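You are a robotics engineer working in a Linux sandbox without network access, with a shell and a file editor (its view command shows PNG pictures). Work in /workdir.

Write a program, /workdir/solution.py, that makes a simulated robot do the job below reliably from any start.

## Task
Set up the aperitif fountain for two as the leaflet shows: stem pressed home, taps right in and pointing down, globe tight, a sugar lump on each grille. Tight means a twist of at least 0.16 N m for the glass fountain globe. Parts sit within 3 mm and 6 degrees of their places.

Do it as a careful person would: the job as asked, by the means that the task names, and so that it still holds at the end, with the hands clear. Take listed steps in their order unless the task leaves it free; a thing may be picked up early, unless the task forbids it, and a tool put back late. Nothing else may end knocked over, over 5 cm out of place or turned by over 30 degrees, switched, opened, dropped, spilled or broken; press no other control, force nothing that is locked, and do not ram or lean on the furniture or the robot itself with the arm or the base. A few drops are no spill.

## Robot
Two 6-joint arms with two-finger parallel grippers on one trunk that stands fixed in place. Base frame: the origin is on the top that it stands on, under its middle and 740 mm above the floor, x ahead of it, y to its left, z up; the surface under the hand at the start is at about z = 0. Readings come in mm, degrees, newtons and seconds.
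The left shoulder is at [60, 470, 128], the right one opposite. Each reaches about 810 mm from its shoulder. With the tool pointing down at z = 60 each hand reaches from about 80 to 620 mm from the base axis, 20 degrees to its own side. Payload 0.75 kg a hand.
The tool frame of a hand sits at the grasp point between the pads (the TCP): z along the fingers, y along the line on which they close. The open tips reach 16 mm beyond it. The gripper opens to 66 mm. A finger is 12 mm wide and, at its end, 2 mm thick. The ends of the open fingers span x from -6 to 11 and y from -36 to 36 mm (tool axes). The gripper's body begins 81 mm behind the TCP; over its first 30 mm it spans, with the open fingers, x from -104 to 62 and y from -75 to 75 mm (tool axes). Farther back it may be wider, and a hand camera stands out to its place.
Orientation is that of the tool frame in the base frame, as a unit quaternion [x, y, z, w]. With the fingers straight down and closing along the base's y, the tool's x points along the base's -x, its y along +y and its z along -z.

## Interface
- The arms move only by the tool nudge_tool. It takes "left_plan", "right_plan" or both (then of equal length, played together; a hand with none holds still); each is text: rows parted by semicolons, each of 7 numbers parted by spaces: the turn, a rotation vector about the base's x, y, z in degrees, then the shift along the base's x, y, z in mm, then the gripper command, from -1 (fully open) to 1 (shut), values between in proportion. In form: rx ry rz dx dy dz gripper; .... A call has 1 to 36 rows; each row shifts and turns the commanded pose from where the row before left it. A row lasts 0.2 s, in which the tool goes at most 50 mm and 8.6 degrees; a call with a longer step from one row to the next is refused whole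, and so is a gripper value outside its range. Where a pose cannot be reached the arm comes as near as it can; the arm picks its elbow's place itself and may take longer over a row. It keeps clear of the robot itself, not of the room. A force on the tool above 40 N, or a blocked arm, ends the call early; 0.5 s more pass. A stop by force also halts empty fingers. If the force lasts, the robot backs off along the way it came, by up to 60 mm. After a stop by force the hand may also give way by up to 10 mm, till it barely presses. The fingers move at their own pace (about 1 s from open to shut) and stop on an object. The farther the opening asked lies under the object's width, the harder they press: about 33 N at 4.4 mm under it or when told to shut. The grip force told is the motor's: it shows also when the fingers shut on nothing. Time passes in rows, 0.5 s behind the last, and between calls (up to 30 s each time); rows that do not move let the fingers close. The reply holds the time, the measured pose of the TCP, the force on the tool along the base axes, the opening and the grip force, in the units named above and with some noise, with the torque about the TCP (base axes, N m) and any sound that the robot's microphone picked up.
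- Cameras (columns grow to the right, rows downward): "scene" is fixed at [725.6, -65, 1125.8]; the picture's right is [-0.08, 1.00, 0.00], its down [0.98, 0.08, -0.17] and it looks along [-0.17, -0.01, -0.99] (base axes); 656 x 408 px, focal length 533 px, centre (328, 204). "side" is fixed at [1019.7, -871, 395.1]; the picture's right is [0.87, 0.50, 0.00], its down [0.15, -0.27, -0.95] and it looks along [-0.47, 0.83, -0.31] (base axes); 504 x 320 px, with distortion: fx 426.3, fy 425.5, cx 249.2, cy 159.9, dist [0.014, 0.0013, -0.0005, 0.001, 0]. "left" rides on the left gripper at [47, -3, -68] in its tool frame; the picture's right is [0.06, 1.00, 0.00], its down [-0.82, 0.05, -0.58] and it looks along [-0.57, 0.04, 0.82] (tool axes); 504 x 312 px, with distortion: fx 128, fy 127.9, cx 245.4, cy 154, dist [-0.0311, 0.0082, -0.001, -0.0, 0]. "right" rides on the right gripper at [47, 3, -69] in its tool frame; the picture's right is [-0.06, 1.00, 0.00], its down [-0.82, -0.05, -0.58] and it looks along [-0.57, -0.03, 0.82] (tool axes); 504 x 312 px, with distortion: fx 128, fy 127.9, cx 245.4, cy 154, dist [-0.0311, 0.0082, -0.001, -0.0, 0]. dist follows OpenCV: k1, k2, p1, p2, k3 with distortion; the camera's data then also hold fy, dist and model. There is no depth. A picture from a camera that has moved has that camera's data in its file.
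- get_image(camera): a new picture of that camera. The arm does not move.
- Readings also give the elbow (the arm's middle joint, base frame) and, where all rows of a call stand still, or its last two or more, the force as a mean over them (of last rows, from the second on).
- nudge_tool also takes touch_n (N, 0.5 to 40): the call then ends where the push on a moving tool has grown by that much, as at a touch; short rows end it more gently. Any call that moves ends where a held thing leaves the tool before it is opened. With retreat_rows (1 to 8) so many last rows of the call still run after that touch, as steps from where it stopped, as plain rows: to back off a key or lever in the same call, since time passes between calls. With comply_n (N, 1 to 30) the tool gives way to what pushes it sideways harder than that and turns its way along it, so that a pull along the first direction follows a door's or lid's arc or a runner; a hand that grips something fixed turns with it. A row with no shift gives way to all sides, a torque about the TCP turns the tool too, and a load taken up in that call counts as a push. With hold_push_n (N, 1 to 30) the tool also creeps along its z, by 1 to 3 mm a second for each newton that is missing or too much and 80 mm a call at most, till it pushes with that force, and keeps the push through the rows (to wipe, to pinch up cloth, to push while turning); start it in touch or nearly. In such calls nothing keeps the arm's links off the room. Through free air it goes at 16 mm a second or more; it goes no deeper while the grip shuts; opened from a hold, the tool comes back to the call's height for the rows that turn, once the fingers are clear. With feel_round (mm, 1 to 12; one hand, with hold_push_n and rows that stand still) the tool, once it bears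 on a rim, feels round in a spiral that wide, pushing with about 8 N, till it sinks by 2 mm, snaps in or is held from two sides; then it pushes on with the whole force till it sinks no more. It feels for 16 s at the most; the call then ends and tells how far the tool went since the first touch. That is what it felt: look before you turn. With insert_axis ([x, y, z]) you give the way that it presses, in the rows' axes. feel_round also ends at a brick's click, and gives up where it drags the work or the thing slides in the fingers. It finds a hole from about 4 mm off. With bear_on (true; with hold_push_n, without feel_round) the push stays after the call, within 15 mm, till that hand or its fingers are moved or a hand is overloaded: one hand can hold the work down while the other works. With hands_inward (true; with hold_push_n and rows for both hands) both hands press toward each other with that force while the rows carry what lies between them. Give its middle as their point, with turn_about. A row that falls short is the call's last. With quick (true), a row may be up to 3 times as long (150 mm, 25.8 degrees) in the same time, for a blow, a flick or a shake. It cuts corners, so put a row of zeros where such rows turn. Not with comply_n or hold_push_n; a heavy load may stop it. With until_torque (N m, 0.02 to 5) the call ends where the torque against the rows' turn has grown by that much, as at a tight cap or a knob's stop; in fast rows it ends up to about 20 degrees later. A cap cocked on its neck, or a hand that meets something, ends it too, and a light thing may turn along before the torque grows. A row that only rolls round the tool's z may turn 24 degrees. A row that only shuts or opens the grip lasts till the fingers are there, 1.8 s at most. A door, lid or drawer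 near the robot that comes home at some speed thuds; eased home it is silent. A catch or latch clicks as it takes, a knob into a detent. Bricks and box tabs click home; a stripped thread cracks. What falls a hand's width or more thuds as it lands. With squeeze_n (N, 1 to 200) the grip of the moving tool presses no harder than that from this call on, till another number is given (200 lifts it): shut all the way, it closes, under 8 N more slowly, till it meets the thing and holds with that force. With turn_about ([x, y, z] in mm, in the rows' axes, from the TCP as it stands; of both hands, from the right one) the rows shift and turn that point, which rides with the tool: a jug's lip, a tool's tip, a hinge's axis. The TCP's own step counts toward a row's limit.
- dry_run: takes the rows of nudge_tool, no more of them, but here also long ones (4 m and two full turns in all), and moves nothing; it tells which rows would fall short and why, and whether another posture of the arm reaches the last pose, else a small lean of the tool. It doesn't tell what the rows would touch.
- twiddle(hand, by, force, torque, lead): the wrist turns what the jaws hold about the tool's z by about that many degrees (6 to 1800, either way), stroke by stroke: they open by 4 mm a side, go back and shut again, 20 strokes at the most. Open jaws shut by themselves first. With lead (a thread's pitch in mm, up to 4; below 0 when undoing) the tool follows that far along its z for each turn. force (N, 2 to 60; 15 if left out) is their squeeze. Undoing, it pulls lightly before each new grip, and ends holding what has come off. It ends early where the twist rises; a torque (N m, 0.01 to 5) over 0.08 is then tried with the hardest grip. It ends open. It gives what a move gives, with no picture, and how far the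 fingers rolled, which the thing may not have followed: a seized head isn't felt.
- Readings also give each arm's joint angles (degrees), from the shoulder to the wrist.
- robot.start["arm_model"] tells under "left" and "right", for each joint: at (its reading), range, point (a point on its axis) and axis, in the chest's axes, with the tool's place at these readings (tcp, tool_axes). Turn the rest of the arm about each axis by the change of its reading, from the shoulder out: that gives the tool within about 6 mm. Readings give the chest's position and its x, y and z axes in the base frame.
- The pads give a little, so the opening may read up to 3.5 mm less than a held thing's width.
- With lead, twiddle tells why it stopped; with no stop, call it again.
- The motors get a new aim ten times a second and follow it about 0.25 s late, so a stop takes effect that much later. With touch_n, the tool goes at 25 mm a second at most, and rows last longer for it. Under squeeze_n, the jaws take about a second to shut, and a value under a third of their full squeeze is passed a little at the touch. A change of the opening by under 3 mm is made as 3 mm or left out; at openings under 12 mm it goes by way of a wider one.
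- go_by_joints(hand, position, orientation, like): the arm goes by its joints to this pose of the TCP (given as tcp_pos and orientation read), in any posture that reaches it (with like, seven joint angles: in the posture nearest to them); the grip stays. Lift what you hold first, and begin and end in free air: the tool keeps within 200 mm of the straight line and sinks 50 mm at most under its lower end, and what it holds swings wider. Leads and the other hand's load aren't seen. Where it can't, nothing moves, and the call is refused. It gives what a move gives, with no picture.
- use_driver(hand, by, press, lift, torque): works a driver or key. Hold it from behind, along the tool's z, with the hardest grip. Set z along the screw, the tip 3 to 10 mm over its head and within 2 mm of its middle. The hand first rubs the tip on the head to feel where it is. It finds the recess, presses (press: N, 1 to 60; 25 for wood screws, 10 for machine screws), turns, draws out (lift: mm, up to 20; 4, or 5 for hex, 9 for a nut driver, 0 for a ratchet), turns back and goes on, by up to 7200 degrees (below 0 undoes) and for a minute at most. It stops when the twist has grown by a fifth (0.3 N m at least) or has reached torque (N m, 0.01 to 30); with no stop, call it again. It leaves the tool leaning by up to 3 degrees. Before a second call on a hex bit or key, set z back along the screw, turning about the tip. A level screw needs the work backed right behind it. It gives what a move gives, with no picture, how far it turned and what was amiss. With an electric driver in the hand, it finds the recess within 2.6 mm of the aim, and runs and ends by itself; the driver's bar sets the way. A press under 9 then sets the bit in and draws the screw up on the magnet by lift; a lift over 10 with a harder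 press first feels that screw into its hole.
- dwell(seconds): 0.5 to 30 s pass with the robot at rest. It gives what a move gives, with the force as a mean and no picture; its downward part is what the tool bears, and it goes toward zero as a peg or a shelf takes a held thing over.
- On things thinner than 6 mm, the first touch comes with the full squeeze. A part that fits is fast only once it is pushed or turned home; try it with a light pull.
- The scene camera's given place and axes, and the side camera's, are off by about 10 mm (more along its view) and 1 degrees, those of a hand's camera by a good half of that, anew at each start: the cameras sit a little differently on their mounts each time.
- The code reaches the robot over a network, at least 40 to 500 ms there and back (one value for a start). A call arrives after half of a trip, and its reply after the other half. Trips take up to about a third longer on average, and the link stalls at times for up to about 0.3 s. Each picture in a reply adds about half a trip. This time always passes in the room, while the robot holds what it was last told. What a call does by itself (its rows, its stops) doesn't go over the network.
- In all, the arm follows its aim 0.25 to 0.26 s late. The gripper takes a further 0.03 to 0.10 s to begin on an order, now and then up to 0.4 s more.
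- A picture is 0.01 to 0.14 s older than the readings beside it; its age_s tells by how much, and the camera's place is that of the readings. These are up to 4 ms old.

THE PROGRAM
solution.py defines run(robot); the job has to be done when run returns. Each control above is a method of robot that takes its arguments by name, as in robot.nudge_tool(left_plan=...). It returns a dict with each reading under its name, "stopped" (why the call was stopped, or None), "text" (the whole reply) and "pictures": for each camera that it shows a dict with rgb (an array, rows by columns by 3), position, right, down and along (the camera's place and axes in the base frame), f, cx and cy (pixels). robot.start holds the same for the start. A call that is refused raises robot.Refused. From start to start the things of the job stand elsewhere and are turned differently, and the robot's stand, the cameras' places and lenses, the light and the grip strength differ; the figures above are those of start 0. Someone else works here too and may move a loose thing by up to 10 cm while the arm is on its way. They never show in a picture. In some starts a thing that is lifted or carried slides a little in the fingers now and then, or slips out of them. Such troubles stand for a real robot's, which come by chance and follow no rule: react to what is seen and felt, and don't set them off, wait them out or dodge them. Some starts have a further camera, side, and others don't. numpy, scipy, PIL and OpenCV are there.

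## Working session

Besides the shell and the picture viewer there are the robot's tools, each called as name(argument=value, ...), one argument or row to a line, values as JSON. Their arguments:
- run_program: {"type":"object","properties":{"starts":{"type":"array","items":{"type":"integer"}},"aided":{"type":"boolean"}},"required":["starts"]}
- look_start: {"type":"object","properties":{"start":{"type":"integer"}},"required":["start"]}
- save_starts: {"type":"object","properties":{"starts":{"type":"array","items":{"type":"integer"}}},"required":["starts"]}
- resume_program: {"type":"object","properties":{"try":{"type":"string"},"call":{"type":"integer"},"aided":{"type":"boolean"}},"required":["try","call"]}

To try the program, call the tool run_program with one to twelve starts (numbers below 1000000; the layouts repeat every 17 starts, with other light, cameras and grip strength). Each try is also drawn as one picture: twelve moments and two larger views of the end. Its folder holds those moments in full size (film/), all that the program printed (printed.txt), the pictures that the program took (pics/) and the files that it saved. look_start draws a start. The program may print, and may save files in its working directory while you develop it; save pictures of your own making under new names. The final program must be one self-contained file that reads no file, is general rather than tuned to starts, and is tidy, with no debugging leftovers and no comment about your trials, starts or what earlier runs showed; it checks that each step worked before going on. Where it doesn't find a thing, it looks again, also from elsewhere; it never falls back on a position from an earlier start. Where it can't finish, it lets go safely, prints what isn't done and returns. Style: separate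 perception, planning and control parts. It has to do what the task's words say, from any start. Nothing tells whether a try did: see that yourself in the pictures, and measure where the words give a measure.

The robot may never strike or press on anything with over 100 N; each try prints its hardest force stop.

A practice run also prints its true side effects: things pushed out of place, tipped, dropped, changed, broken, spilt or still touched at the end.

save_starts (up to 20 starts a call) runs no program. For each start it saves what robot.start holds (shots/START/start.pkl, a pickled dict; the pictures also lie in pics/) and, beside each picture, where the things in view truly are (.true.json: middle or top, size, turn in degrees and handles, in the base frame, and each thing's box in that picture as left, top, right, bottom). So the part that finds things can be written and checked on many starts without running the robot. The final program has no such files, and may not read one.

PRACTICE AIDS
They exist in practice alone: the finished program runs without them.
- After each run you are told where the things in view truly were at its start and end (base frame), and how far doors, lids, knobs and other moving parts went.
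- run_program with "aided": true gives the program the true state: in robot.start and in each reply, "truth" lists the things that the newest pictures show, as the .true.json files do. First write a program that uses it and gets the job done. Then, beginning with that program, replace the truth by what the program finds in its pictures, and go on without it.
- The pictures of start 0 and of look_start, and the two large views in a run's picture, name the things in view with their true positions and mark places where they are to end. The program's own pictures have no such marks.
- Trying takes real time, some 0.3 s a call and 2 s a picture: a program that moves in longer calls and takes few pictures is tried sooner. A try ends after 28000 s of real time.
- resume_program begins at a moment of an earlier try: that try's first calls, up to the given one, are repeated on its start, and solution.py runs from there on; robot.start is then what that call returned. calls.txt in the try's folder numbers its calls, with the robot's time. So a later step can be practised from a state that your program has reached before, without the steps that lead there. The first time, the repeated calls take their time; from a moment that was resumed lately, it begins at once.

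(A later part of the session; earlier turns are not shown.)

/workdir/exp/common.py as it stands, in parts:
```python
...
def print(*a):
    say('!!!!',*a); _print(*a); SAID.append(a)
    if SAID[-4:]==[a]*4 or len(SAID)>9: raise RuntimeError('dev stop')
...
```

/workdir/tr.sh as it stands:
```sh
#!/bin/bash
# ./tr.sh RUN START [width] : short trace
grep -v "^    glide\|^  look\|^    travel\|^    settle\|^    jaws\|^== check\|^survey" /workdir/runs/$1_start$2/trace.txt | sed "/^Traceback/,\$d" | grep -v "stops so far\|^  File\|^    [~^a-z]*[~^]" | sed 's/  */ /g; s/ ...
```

run_program(
  starts=[317,324],
  aided=true,
)

```text
start 317: the program ran to its end; ended at 729 s after 318 calls; force stops 0; side effects: none; picture: runs/055_start317/film.png
truly, at the start (base frame, mm): marble fountain plinth middle [502.0, 6.0, 19.0], turned -158.0 degrees; aperitif glass middle [538.0, -162.0, 49.0], turned 147.0 degrees; sugar grille middle [641.0, -291.0, 16.0], turned 124.0 degrees; sugar lump middle [592.0, -372.0, 14.0], turned -178.0 degrees; brass fountain tap middle [551.0, -292.0, 28.0], turned -86.0 degrees; black tap key middle [543.0, -425.0, 23.0], turned -151.0 degrees; aperitif glass middle [704.0, 233.0, 23.0], turned 91.0 degrees; sugar grille middle [596.0, 380.0, 16.0], turned 147.0 degrees; sugar lump middle [534.0, 464.0, 14.0], turned -65.0 degrees; brass fountain tap middle [506.0, 268.0, 18.0], turned -114.0 degrees; black tap key middle [517.0, 351.0, 23.0], turned 160.0 degrees; fountain stem middle [392.0, 234.0, 20.0], turned 116.0 degrees; glass fountain globe middle [284.0, -273.0, 44.0], turned -59.0 degrees; aperitif fountain leaflet middle [180.0, 97.0, 133.0], turned 93.0 degrees; board with fountain globe middle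 [527.0, -302.0, 15.0], turned 94.0 degrees; board with fountain stem middle [485.0, 351.0, 15.0], turned 93.0 degrees
truly, at the end (base frame, mm): marble fountain plinth middle [484.0, 23.0, 19.0], turned -114.0 degrees; aperitif glass middle [456.0, -40.0, 61.0], turned 149.0 degrees; sugar grille middle [456.0, -41.0, 103.0], turned 130.0 degrees; sugar lump middle [592.0, -372.0, 14.0], turned -178.0 degrees; brass fountain tap middle [551.0, -292.0, 28.0], turned -86.0 degrees; black tap key middle [543.0, -425.0, 23.0], turned -151.0 degrees; aperitif glass middle [512.0, 87.0, 61.0], turned 91.0 degrees; sugar grille middle [513.0, 87.0, 103.0], turned 145.0 degrees; sugar lump middle [534.0, 463.0, 14.0], turned -65.0 degrees; brass fountain tap middle [506.0, 268.0, 18.0], turned -114.0 degrees; black tap key middle [517.0, 351.0, 23.0], turned 160.0 degrees; fountain stem middle [484.0, 23.0, 104.0], turned 64.0 degrees; glass fountain globe middle [284.0, -273.0, 44.0], turned -59.0 degrees; striped t-shirt middle [326.0, -576.0, 31.0], its own corners (two of the hem, then the upper outer ends) [[292.0, -548.0, 2.0], [350.0, -559.0, 1.0], [412.0, -544.0, 1.0], [278.0, -613.0, 1.0]], the middle of its top edge [391.0, -595.0, 19.0], 20% lying open; board with fountain stem middle [485.0, 351.0, 15.0], turned 93.0 degrees; board with fountain globe middle [527.0, -302.0, 15.0], turned 94.0 degrees
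Trouble: the fingers did not get hold of the glass as planned.
Trouble: the grille is not where it was.
Not done: sugar lump, sugar lump, tap, tap, key, key, globe.

start 324: the program ran to its end; ended at 492 s after 241 calls; force stops 0; side effects: none; picture: runs/055_start324/film.png
truly, at the start (base frame, mm): marble fountain plinth middle [471.0, -81.0, 19.0], turned -163.0 degrees; aperitif glass middle [643.0, -234.0, 49.0], turned 56.0 degrees; sugar grille middle [654.0, -476.0, 16.0], turned 126.0 degrees; sugar lump middle [573.0, -494.0, 14.0], turned 40.0 degrees; brass fountain tap middle [545.0, -421.0, 18.0], turned -175.0 degrees; black tap key middle [409.0, -442.0, 23.0], turned -176.0 degrees; aperitif glass middle [662.0, 139.0, 46.0], turned -93.0 degrees; sugar grille middle [595.0, 298.0, 16.0], turned 170.0 degrees; sugar lump middle [633.0, 357.0, 14.0], turned -133.0 degrees; brass fountain tap middle [524.0, 248.0, 18.0], turned 93.0 degrees; black tap key middle [587.0, 366.0, 23.0], turned -85.0 degrees; fountain stem middle [402.0, 153.0, 20.0], turned -179.0 degrees; glass fountain globe middle [468.0, -272.0, 60.0], turned 168.0 degrees; aperitif fountain leaflet middle [184.0, -23.0, 133.0], turned 96.0 degrees; board with fountain stem middle [524.0, 253.0, 15.0], turned 82.0 degrees; board with fountain globe middle [526.0, -360.0, 15.0], turned 91.0 degrees
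truly, at the end (base frame, mm): marble fountain plinth middle [453.0, -60.0, 19.0], turned 153.0 degrees; aperitif glass middle [516.0, -91.0, 61.0], turned 103.0 degrees; sugar grille middle [516.0, -91.0, 103.0], turned 178.0 degrees; sugar lump middle [573.0, -494.0, 14.0], turned 40.0 degrees; brass fountain tap middle [545.0, -421.0, 18.0], turned -175.0 degrees; black tap key middle [409.0, -442.0, 23.0], turned -176.0 degrees; aperitif glass middle [391.0, -27.0, 61.0], turned -122.0 degrees; sugar grille middle [391.0, -28.0, 103.0], turned 32.0 degrees; sugar lump middle [633.0, 357.0, 14.0], turned -133.0 degrees; brass fountain tap middle [524.0, 248.0, 18.0], turned 93.0 degrees; black tap key middle [587.0, 366.0, 23.0], turned -85.0 degrees; fountain stem middle [453.0, -60.0, 104.0], turned -25.0 degrees; glass fountain globe middle [468.0, -272.0, 60.0], turned 168.0 degrees; striped t-shirt middle [326.0, -626.0, 31.0], its own corners (two of the hem, then the upper outer ends) [[292.0, -598.0, 2.0], [350.0, -609.0, 1.0], [412.0, -594.0, 1.0], [278.0, -663.0, 1.0]], the middle of its top edge [391.0, -645.0, 19.0], 20% lying open; board with fountain globe middle [526.0, -360.0, 15.0], turned 91.0 degrees; board with fountain stem middle [524.0, 253.0, 15.0], turned 82.0 degrees
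Not done: sugar lump, sugar lump, tap, tap, key, key, globe.
```

```bash
cd /workdir && cp solution_final2.py solution.py; R=$(ls runs | tail -1 | cut -c1-3); ./tr.sh $R 317 170 | tail -50; echo; grep -E "REACH|!!!!|out of reach|choose|CONFIRM" runs/${R}_start324/trace.txt | cut -c1-420
```

```text
CONFIRM 123 glass True [ 0.3 -0. 0.1 -0.2 -0.3 0.3] [456, -40, 61] 149 0 plinth [484, 23, 19] -114.00
choose glass left cost 0.33 width 51.70 tilt 48.50 xup -0.72
!!!! Trouble: the fingers did not get hold of the glass as planned.
 fit 138 glass True 0.48 [704, 233, 23] 91 92 est [705.6 236.07 23.32] -66.10 92.30
choose glass left cost 1.48 width 51.70 tilt 38.09 xup -0.61
lifted 153 glass [ 1.9 0.1 1.9 -0.7 -3.7 -0. ] 0.23 [705, 232, 55] 109 78 est [705.34 235.05 60.01] 97.79 88.68
 pressed 164 left 4.75 push 1.50 
put down 167 [403, 146, 45] 119 82 est [406.1 144.67 25.73] -70.90 92.16
 fit 171 glass True 0.46 [404, 147, 25] 96 88 est [405.76 146.76 25.26] -104.41 89.45
choose glass left cost 0.88 width 51.70 tilt 69.94 xup 0.94
 REFIT 179 glass [ 4.7 0.7 7.8 0. 24.4 -0.7]
lifted 179 glass [ -0.4 5.6 0.3 -24.7 0.6 -0.3] 0.45 [405, 144, 59] 148 64 est [406.95 144.29 59.45] -91.34 64.44
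 measured 186 [514, 86, 75] 91 1 est [515.79 87.34 74.84] -113.81 0.65
 measured 191 [514, 87, 71] 92 0 est [515.7 87.84 71.54] -113.36 0.34
 pressed 200 left -0.10 push 0 
 pressed 202 left 5.49 push 1.50 
home 202 [ 1.52 -0.51 0.49 0.19 -0.51 0.33] False
inside 202 [ 1.52 -0.51 0.49 0.19 -0.51 0.33]
CONFIRM 207 glass True [ 0.5 -0.7 0.4 -0.1 0.4 0. ] [512, 87, 61] 91 0 plinth [484, 23, 19] -114.00
 fit 212 grille True 0.81 [641, -291, 16] 124 0 est [ 646.96 -288.97 15.96] 4.16 1.07
 fit 212 tap True 0.49 [551, -292, 28] -86 1 est [ 551.5 -293.53 19.18] -74.98 16.22
 fit 217 grille True 0.71 [596, 380, 16] 147 0 est [594.8 381.73 15.7 ] -5.84 0.83
 fit 217 key True 0.35 [517, 351, 23] 160 0 est [518.21 355.88 21.93] 15.51 17.54
choose grille right cost 0.60 width 58.40 tilt 39.91 xup 0.64
!!!! Trouble: the grille is not where it was.
 fit 228 grille False None [605, -282, 16] 124 0 est [ 647.76 -289.14 15.92] 4.14 1.07
 fit 232 grille False None [605, -282, 16] 124 0 est [ 667.42 -241.99 19.93] -16.10 11.74
 fit 238 grille True 0.80 [605, -282, 16] 124 0 est [ 610.54 -278.86 16.21] 0.41 1.51
 fit 238 tap True 0.54 [551, -292, 28] -86 1 est [ 556.13 -290.84 28.73] -84.53 1.44
choose grille left cost 0.58 width 58.40 tilt 40.10 xup 0.64
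lifted 248 grille [-0.4 -0.2 0.3 -0.7 -0.4 -0. ] 0.95 [595, 379, 59] 147 0 est [594.14 382.36 60.34] -111.76 1.27
 measured 254 [513, 88, 120] 145 4 est [515.11 89.15 120.27] -113.52 3.11
 measured 258 [513, 87, 115] 145 4 est [514.87 88.13 115.17] -113.61 1.19
 pressed 262 left -0.57 push 0 
 measured 265 [512, 86, 105] 145 3 est [514.09 87.58 104.63] -114.04 0.51
 measured 272 [513, 87, 104] 145 2 est [514.95 88.33 103.8 ] -113.91 0.45
centred 272 [-0.18 -0.12 1.11 -0.14 -0.31 -0.23]
inside 272 [-0.18 -0.12 1.11 -0.14 -0.31 -0.23]
CONFIRM 277 grille True [ 0.8 -0.5 0. -0.3 -1.1 -0.5] [513, 87, 103] 145 0 plinth [484, 23, 19] -114.00
choose grille right cost 0.63 width 58.40 tilt 19.89 xup -0.34
lifted 286 grille [-0. -0. 1.5 0. 0.9 -0. ] 0.70 [604, -282, 59] 124 0 est [ 609.82 -279.3 59.73] -119.41 1.46
 measured 293 [455, -41, 120] 130 1 est [458.73 -39.99 119.59] -113.81 0.24
 measured 295 [455, -41, 120] 130 1 est [457.95 -40.38 120.65] -113.74 0.39
 pressed 303 left -0.82 push 1.50 
 measured 306 [455, -41, 104] 130 1 est [458.82 -39.99 103.67] -113.81 0.60
centred 306 [-0.14 0.04 0.73 -0.37 -0.37 -0.08]
inside 306 [-0.14 0.04 0.73 -0.37 -0.37 -0.08]
CONFIRM 313 grille True [ 0.2 -0. 0.5 -0.6 -0.6 -0.1] [456, -41, 103] 130 0 plinth [484, 23, 19] -114.00
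!!!! Not done: sugar lump, sugar lump, tap, tap, key, key, globe.
END ['lump', 'lump', 'tap', 'tap', 'key', 'key', 'globe'] calls 318 real 498 cpu 166

choose stem left cost 1.23 width 14.40 tilt 70.05 xup 0.94
CONFIRM 70 stem True [ 0.1  0.1 -0.2 -0.2 -0.   0.3] [453.0, -60.0, 104.0] -25.00 0 plinth [453.0, -60.0, 19.0] 153.00
choose glass right cost 0.00 width 51.70 tilt 39.92 xup -0.64
CONFIRM 111 glass True [-1.4  1.5  0.3  0.6  0.1 -0. ] [516.0, -91.0, 61.0] 103.00 0 plinth [453.0, -60.0, 19.0] 153.00
choose glass left cost 0.17 width 51.70 tilt 70.06 xup 0.94
CONFIRM 148 glass True [-1.1  1.4  1.2 -2.4 -2.2  1.3] [392.0, -29.0, 64.0] -122.00 9 plinth [453.0, -60.0, 19.0] 153.00
choose grille left cost 0.65 width 58.40 tilt 30.05 xup -0.50
CONFIRM 205 grille True [ 0.1  0.   0.5 -0.1 -0.5 -0.5] [391.0, -28.0, 103.0] 32.00 0 plinth [453.0, -60.0, 19.0] 153.00
choose grille right cost 0.67 width 58.40 tilt 39.96 xup 0.64
CONFIRM 237 grille True [-0.4  0.9  0.2 -0.1  0.3  0.2] [516.0, -91.0, 103.0] 178.00 0 plinth [453.0, -60.0, 19.0] 153.00
!!!! Not done: sugar lump, sugar lump, tap, tap, key, key, globe.
```

```bash
cd /workdir && grep -n "MOST_REPEATS" -r src | head; ls src; diff -r src src_final2 | head -150
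```

```text
src/12_job.py:519:    MOST_STEPS, MOST_REPEATS, MOST_MENDINGS, MOST_DRAGS = 72, 5, 4, 4
src/12_job.py:734:                if troubles[-self.MOST_REPEATS:].count(str(trouble)) == self.MOST_REPEATS:
01_geometry.py
02_arm.py
03_shape.py
04_parts.py
04_parts2.py
05_picture.py
06_belief.py
07_search.py
07_search2.py
08_room.py
09_space.py
10_grasp.py
11_hand.py
12_job.py
kin0.py
diff -r src/07_search.py src_final2/07_search.py
71c71
< def fit_lying(kind, spot, views, reach, tumbled=False, steps=(0, 0)):
---
> def fit_lying(kind, spot, views, reach, tumbled=False, step=0):
74c74
<     It may lean over the steps by which the ground falls and rises near the spot.
---
>     It may lean over a step of some height, by which the ground falls away near the spot.
80,81c80
<     fall, rise = steps
<     firm, free = fit(kind.rests, [0], 4, FIRM), fit(kind.ups, np.arange(18 if rise > 10 else 9, -1 - 0.7 * fall, -4.5), 8, FREE)
---
>     firm, free = fit(kind.rests, [0], 4, FIRM), fit(kind.ups, np.arange(9, -1 - 0.7 * step, -4.5), 8, FREE)
diff -r src/08_room.py src_final2/08_room.py
130,134d129
<     def steps(self, spot, kind):
<         """How far the ground falls and rises under a thing that lies on a spot."""
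<         heights = self.ground(spot + circle(kind.shape.radius, 12)) - spot[2]
<         return max(-heights.min(), 0), max(heights.max(), 0)
< 
226,227c221,222
<         hue, fallen = self.picture.hues[kind.colour], bool(shunned) or near is not None
<         if fallen:      # it may lie on the plinth, where a pale colour tells nothing
---
>         hue, grounds = self.picture.hues[kind.colour], BOARDS
>         if kind.colour != "pale" and (shunned or near is not None):
229,237c224,230
<             hue = np.where(plinth, 0.5 if kind.colour == "pale" else ramp(hue, 0.7, 1), hue)
<         evidence, best = self.evidence(hue, grounds=FLAT if fallen else BOARDS), (0, None)
<         for ups in [kind.ups, kind.rests] if fallen and kind is STEM else [kind.ups]:
<             likely = likely_poses(kind, self.picture, evidence, allowed, lying_poses(kind, min(20, 700 / kind.shape.radius), ups), line)
<             for score, pose in likely:
<                 if score > max(0.3, likely[0][0] - 0.15):
<                     spot = self.room.under(apply(pose, kind.shape.middle))
<                     pose, _, merit = fit_lying(kind, spot, self.views, 3, steps=self.room.steps(spot, kind) if fallen else (0, 0))
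<                     best = max(best, ((score + merit / 2) * self.room.has_room(kind, pose), pose), key=lambda found: found[0])
---
>             hue, grounds = np.where(plinth, ramp(hue, 0.7, 1), hue), FLAT
>         likely = likely_poses(kind, self.picture, self.evidence(hue, grounds=grounds), allowed, line=line)
>         best = (0, None)
>         for score, pose in likely:
>             if score > max(0.3, likely[0][0] - 0.15):
>                 pose, _, merit = fit_lying(kind, self.room.under(apply(pose, kind.shape.middle)), self.views, 3)
>                 best = max(best, ((score + merit / 2) * self.room.has_room(kind, pose), pose), key=lambda found: found[0])
diff -r src/12_job.py src_final2/12_job.py
115,116c115,117
<         spot, reach = self.room.under(part.middle()), 12 if part.shape.radius > 25 else 21
<         pose, match, _ = fit_lying(part.kind, spot, views, reach, tumbled, self.room.steps(spot, part.kind))
---
>         spot, size = self.room.under(part.middle()), part.shape.radius
>         step = spot[2] - self.room.ground(spot + circle(size, 12)).min()
>         pose, match, _ = fit_lying(part.kind, spot, views, 12 if size > 25 else 21, tumbled, max(step, 0))
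176c177
<         """Shuts a hand on a part. The more often that has been found anew at one spot, the less clearly it has to show."""
---
>         """Shuts a hand on a part."""
186,187c187
<             shown = (part.match or 0) >= part.kind.least_match * (1 - tries / 3)
<             return shown or part in fountain[1:] and any(body.seen() for body in fountain)
---
>             return part.seen() or part in fountain[1:] and any(body.seen() for body in fountain)
189d188
<         tries = sum(distance(failed, behind(0))[0] < 15 for failed in self.room.failed_grips)
```

```bash
cd /workdir && sed -n 170,215p src/12_job.py; sed -n 510,530p src/12_job.py; sed -n 700,770p src/12_job.py
```

```text
class Worker(Scout):
    """Takes, carries and fits single things."""

    PECKS = [np.zeros(3), np.zeros(3), *circle(1.2, 5)[[0, 2, 4, 1, 3]], *circle(2.4, 8)[[0, 3, 6, 1, 4, 7, 2, 5]]]

    def grasp(self, part, transfer):
        """Shuts a hand on a part. The more often that has been found anew at one spot, the less clearly it has to show."""
        hand = self.hands[transfer.side]

        def behind(back):
            return part.pose() @ transfer.alike @ transfer.grip @ shift(-back * Z)

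        def make_sure():
            part.loosen([0.7] * 3 + [0.5] * 3, shift(part.middle()))
            self.look(hand.side)
            fountain = [self.plinth] + [seat.part for seat in self.seats if seat.part]
            shown = (part.match or 0) >= part.kind.least_match * (1 - tries / 3)
            return shown or part in fountain[1:] and any(body.seen() for body in fountain)

        tries = sum(distance(failed, behind(0))[0] < 15 for failed in self.room.failed_grips)
        self.park(OTHER[hand.side])
        self.room.failed_grips.append(behind(0))    # till it has worked
        hand.opening = transfer.opening
        hand.travel(behind(BACK_OFF))
        if not make_sure():
            raise Trouble(f"the {part.kind.name} is not where it was")
        hand.glide(behind(18))
        if make_sure():
            hand.settle(behind(18), 1.3, transfer.middle, np.diag([1, 1, 0.3]) @ inverse(behind(0))[:3, :3])
            hand.glide(behind(0), 6)
            miss = hand.settle(behind(0), 1.5, transfer.middle, tries=3)
            if 3 < miss < 6:    # a finger may rest on the ground
                hand.set_jaws(transfer.width + 5)
                miss = hand.settle(behind(0), 1.5, transfer.middle, tries=2)
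            if miss < 4:
                hand.set_jaws(0, FITS[part.kind].squeeze)
                if abs(hand.tool.gap + 1 - transfer.width) < 3.5:
                    self.room.failed_grips.pop()
                    return hand
        hand.set_jaws(transfer.opening)
        hand.back_off()
        raise Trouble(f"the fingers did not get hold of the {part.kind.name} as planned")

    def take(self, part, transfer):
        """Shuts a hand on a part, which the pads line up and which then goes with them."""
        hand = self.grasp(part, transfer)
        before = self.plinth.pose()
        self.plinth.loosen([doubt, doubt, 0, 0, 0, doubt])
        shown.append(self.look(camera).matches[self.plinth])
        return shown[-1] < 0.65 * shown[0] or distance(self.plinth.pose(), before)[0] > 5


class Job(Worker):
    """Does the steps of the leaflet in their order, checks each, and mends what goes wrong."""

    MOST_STEPS, MOST_REPEATS, MOST_MENDINGS, MOST_DRAGS = 72, 5, 4, 4

    def __init__(self, robot):
        super().__init__(robot)
        self.plinth_placed = self.reviewed = False
        self.drags = 0

    def prepare(self):
        self.survey()
        for kind, host, places in STEPS:
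            self.seats += [Seat(kind, body, local, FITS[kind].thread) for body in self.room.of_kind(host) for local in places]

            self.mend(begun[0]) if begun else self.fill(*self.choose(seats))
        else:
            return False
        return True

    def withdraw(self):
        """Leaves with empty hands: what cannot be laid on a free spot is lowered where it is."""
        for hand in self.hands.values():
            with contextlib.suppress(Trouble):
                self.empty(hand)
            part = self.room.held_by(hand.side)
            with contextlib.suppress(Trouble):
                if part:
                    hand.press(shift(-Z * apply(part.pose(), part.shape.hull)[:, 2].min()) @ hand.tool.pose(), Z, hand.pinch, 1.5, lead=8)
                    self.let_go(hand, part, None)
        for side in SIDES:
            with contextlib.suppress(Trouble):
                self.park(side)

    def run(self):
        troubles, troubled = [], False
        for _ in range(self.MOST_STEPS):
            try:
                if not self.seats:
                    self.prepare()
                elif troubled:
                    self.recover()
                elif not self.advance():
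                    break
                troubled = False
            except (Trouble, ValueError) as trouble:
                print(f"Trouble: {trouble}.")
                troubles.append(str(trouble))
                troubled = True
                if troubles[-self.MOST_REPEATS:].count(str(trouble)) == self.MOST_REPEATS:
                    break
        self.withdraw()
        undone = [seat.kind.name for seat in self.seats if not seat.done] if self.seats else ["everything"]
        print("Not done: " + ", ".join(undone) + "." if undone else "The fountain is set up.")


def run(robot):
    Job(robot).run()
```

```bash
cd /workdir && export OMP_NUM_THREADS=1 && sed -i 's/MOST_STEPS, MOST_REPEATS, MOST_MENDINGS, MOST_DRAGS = 72, 5, 4, 4/MOST_STEPS, MOST_REPEATS, MOST_MENDINGS, MOST_DRAGS = 72, 8, 4, 4/' src/12_job.py && ./build.sh && python3 -c "import solution; print('ok')" && cp solution.py solution_final3.py && rm -rf src_final3 && cp -r src src_final3 && diff solution_final2.py solution.py | grep -c '^[<>]'; wc -l solution.py; grep -n "open(\|truth\|pickle\|imwrite\|np.load\|np.save" solution.py; python3 -m pyflakes solution.py 2>/dev/null | head
```

```text
2973 solution.py
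ok
45
2973 solution.py
```

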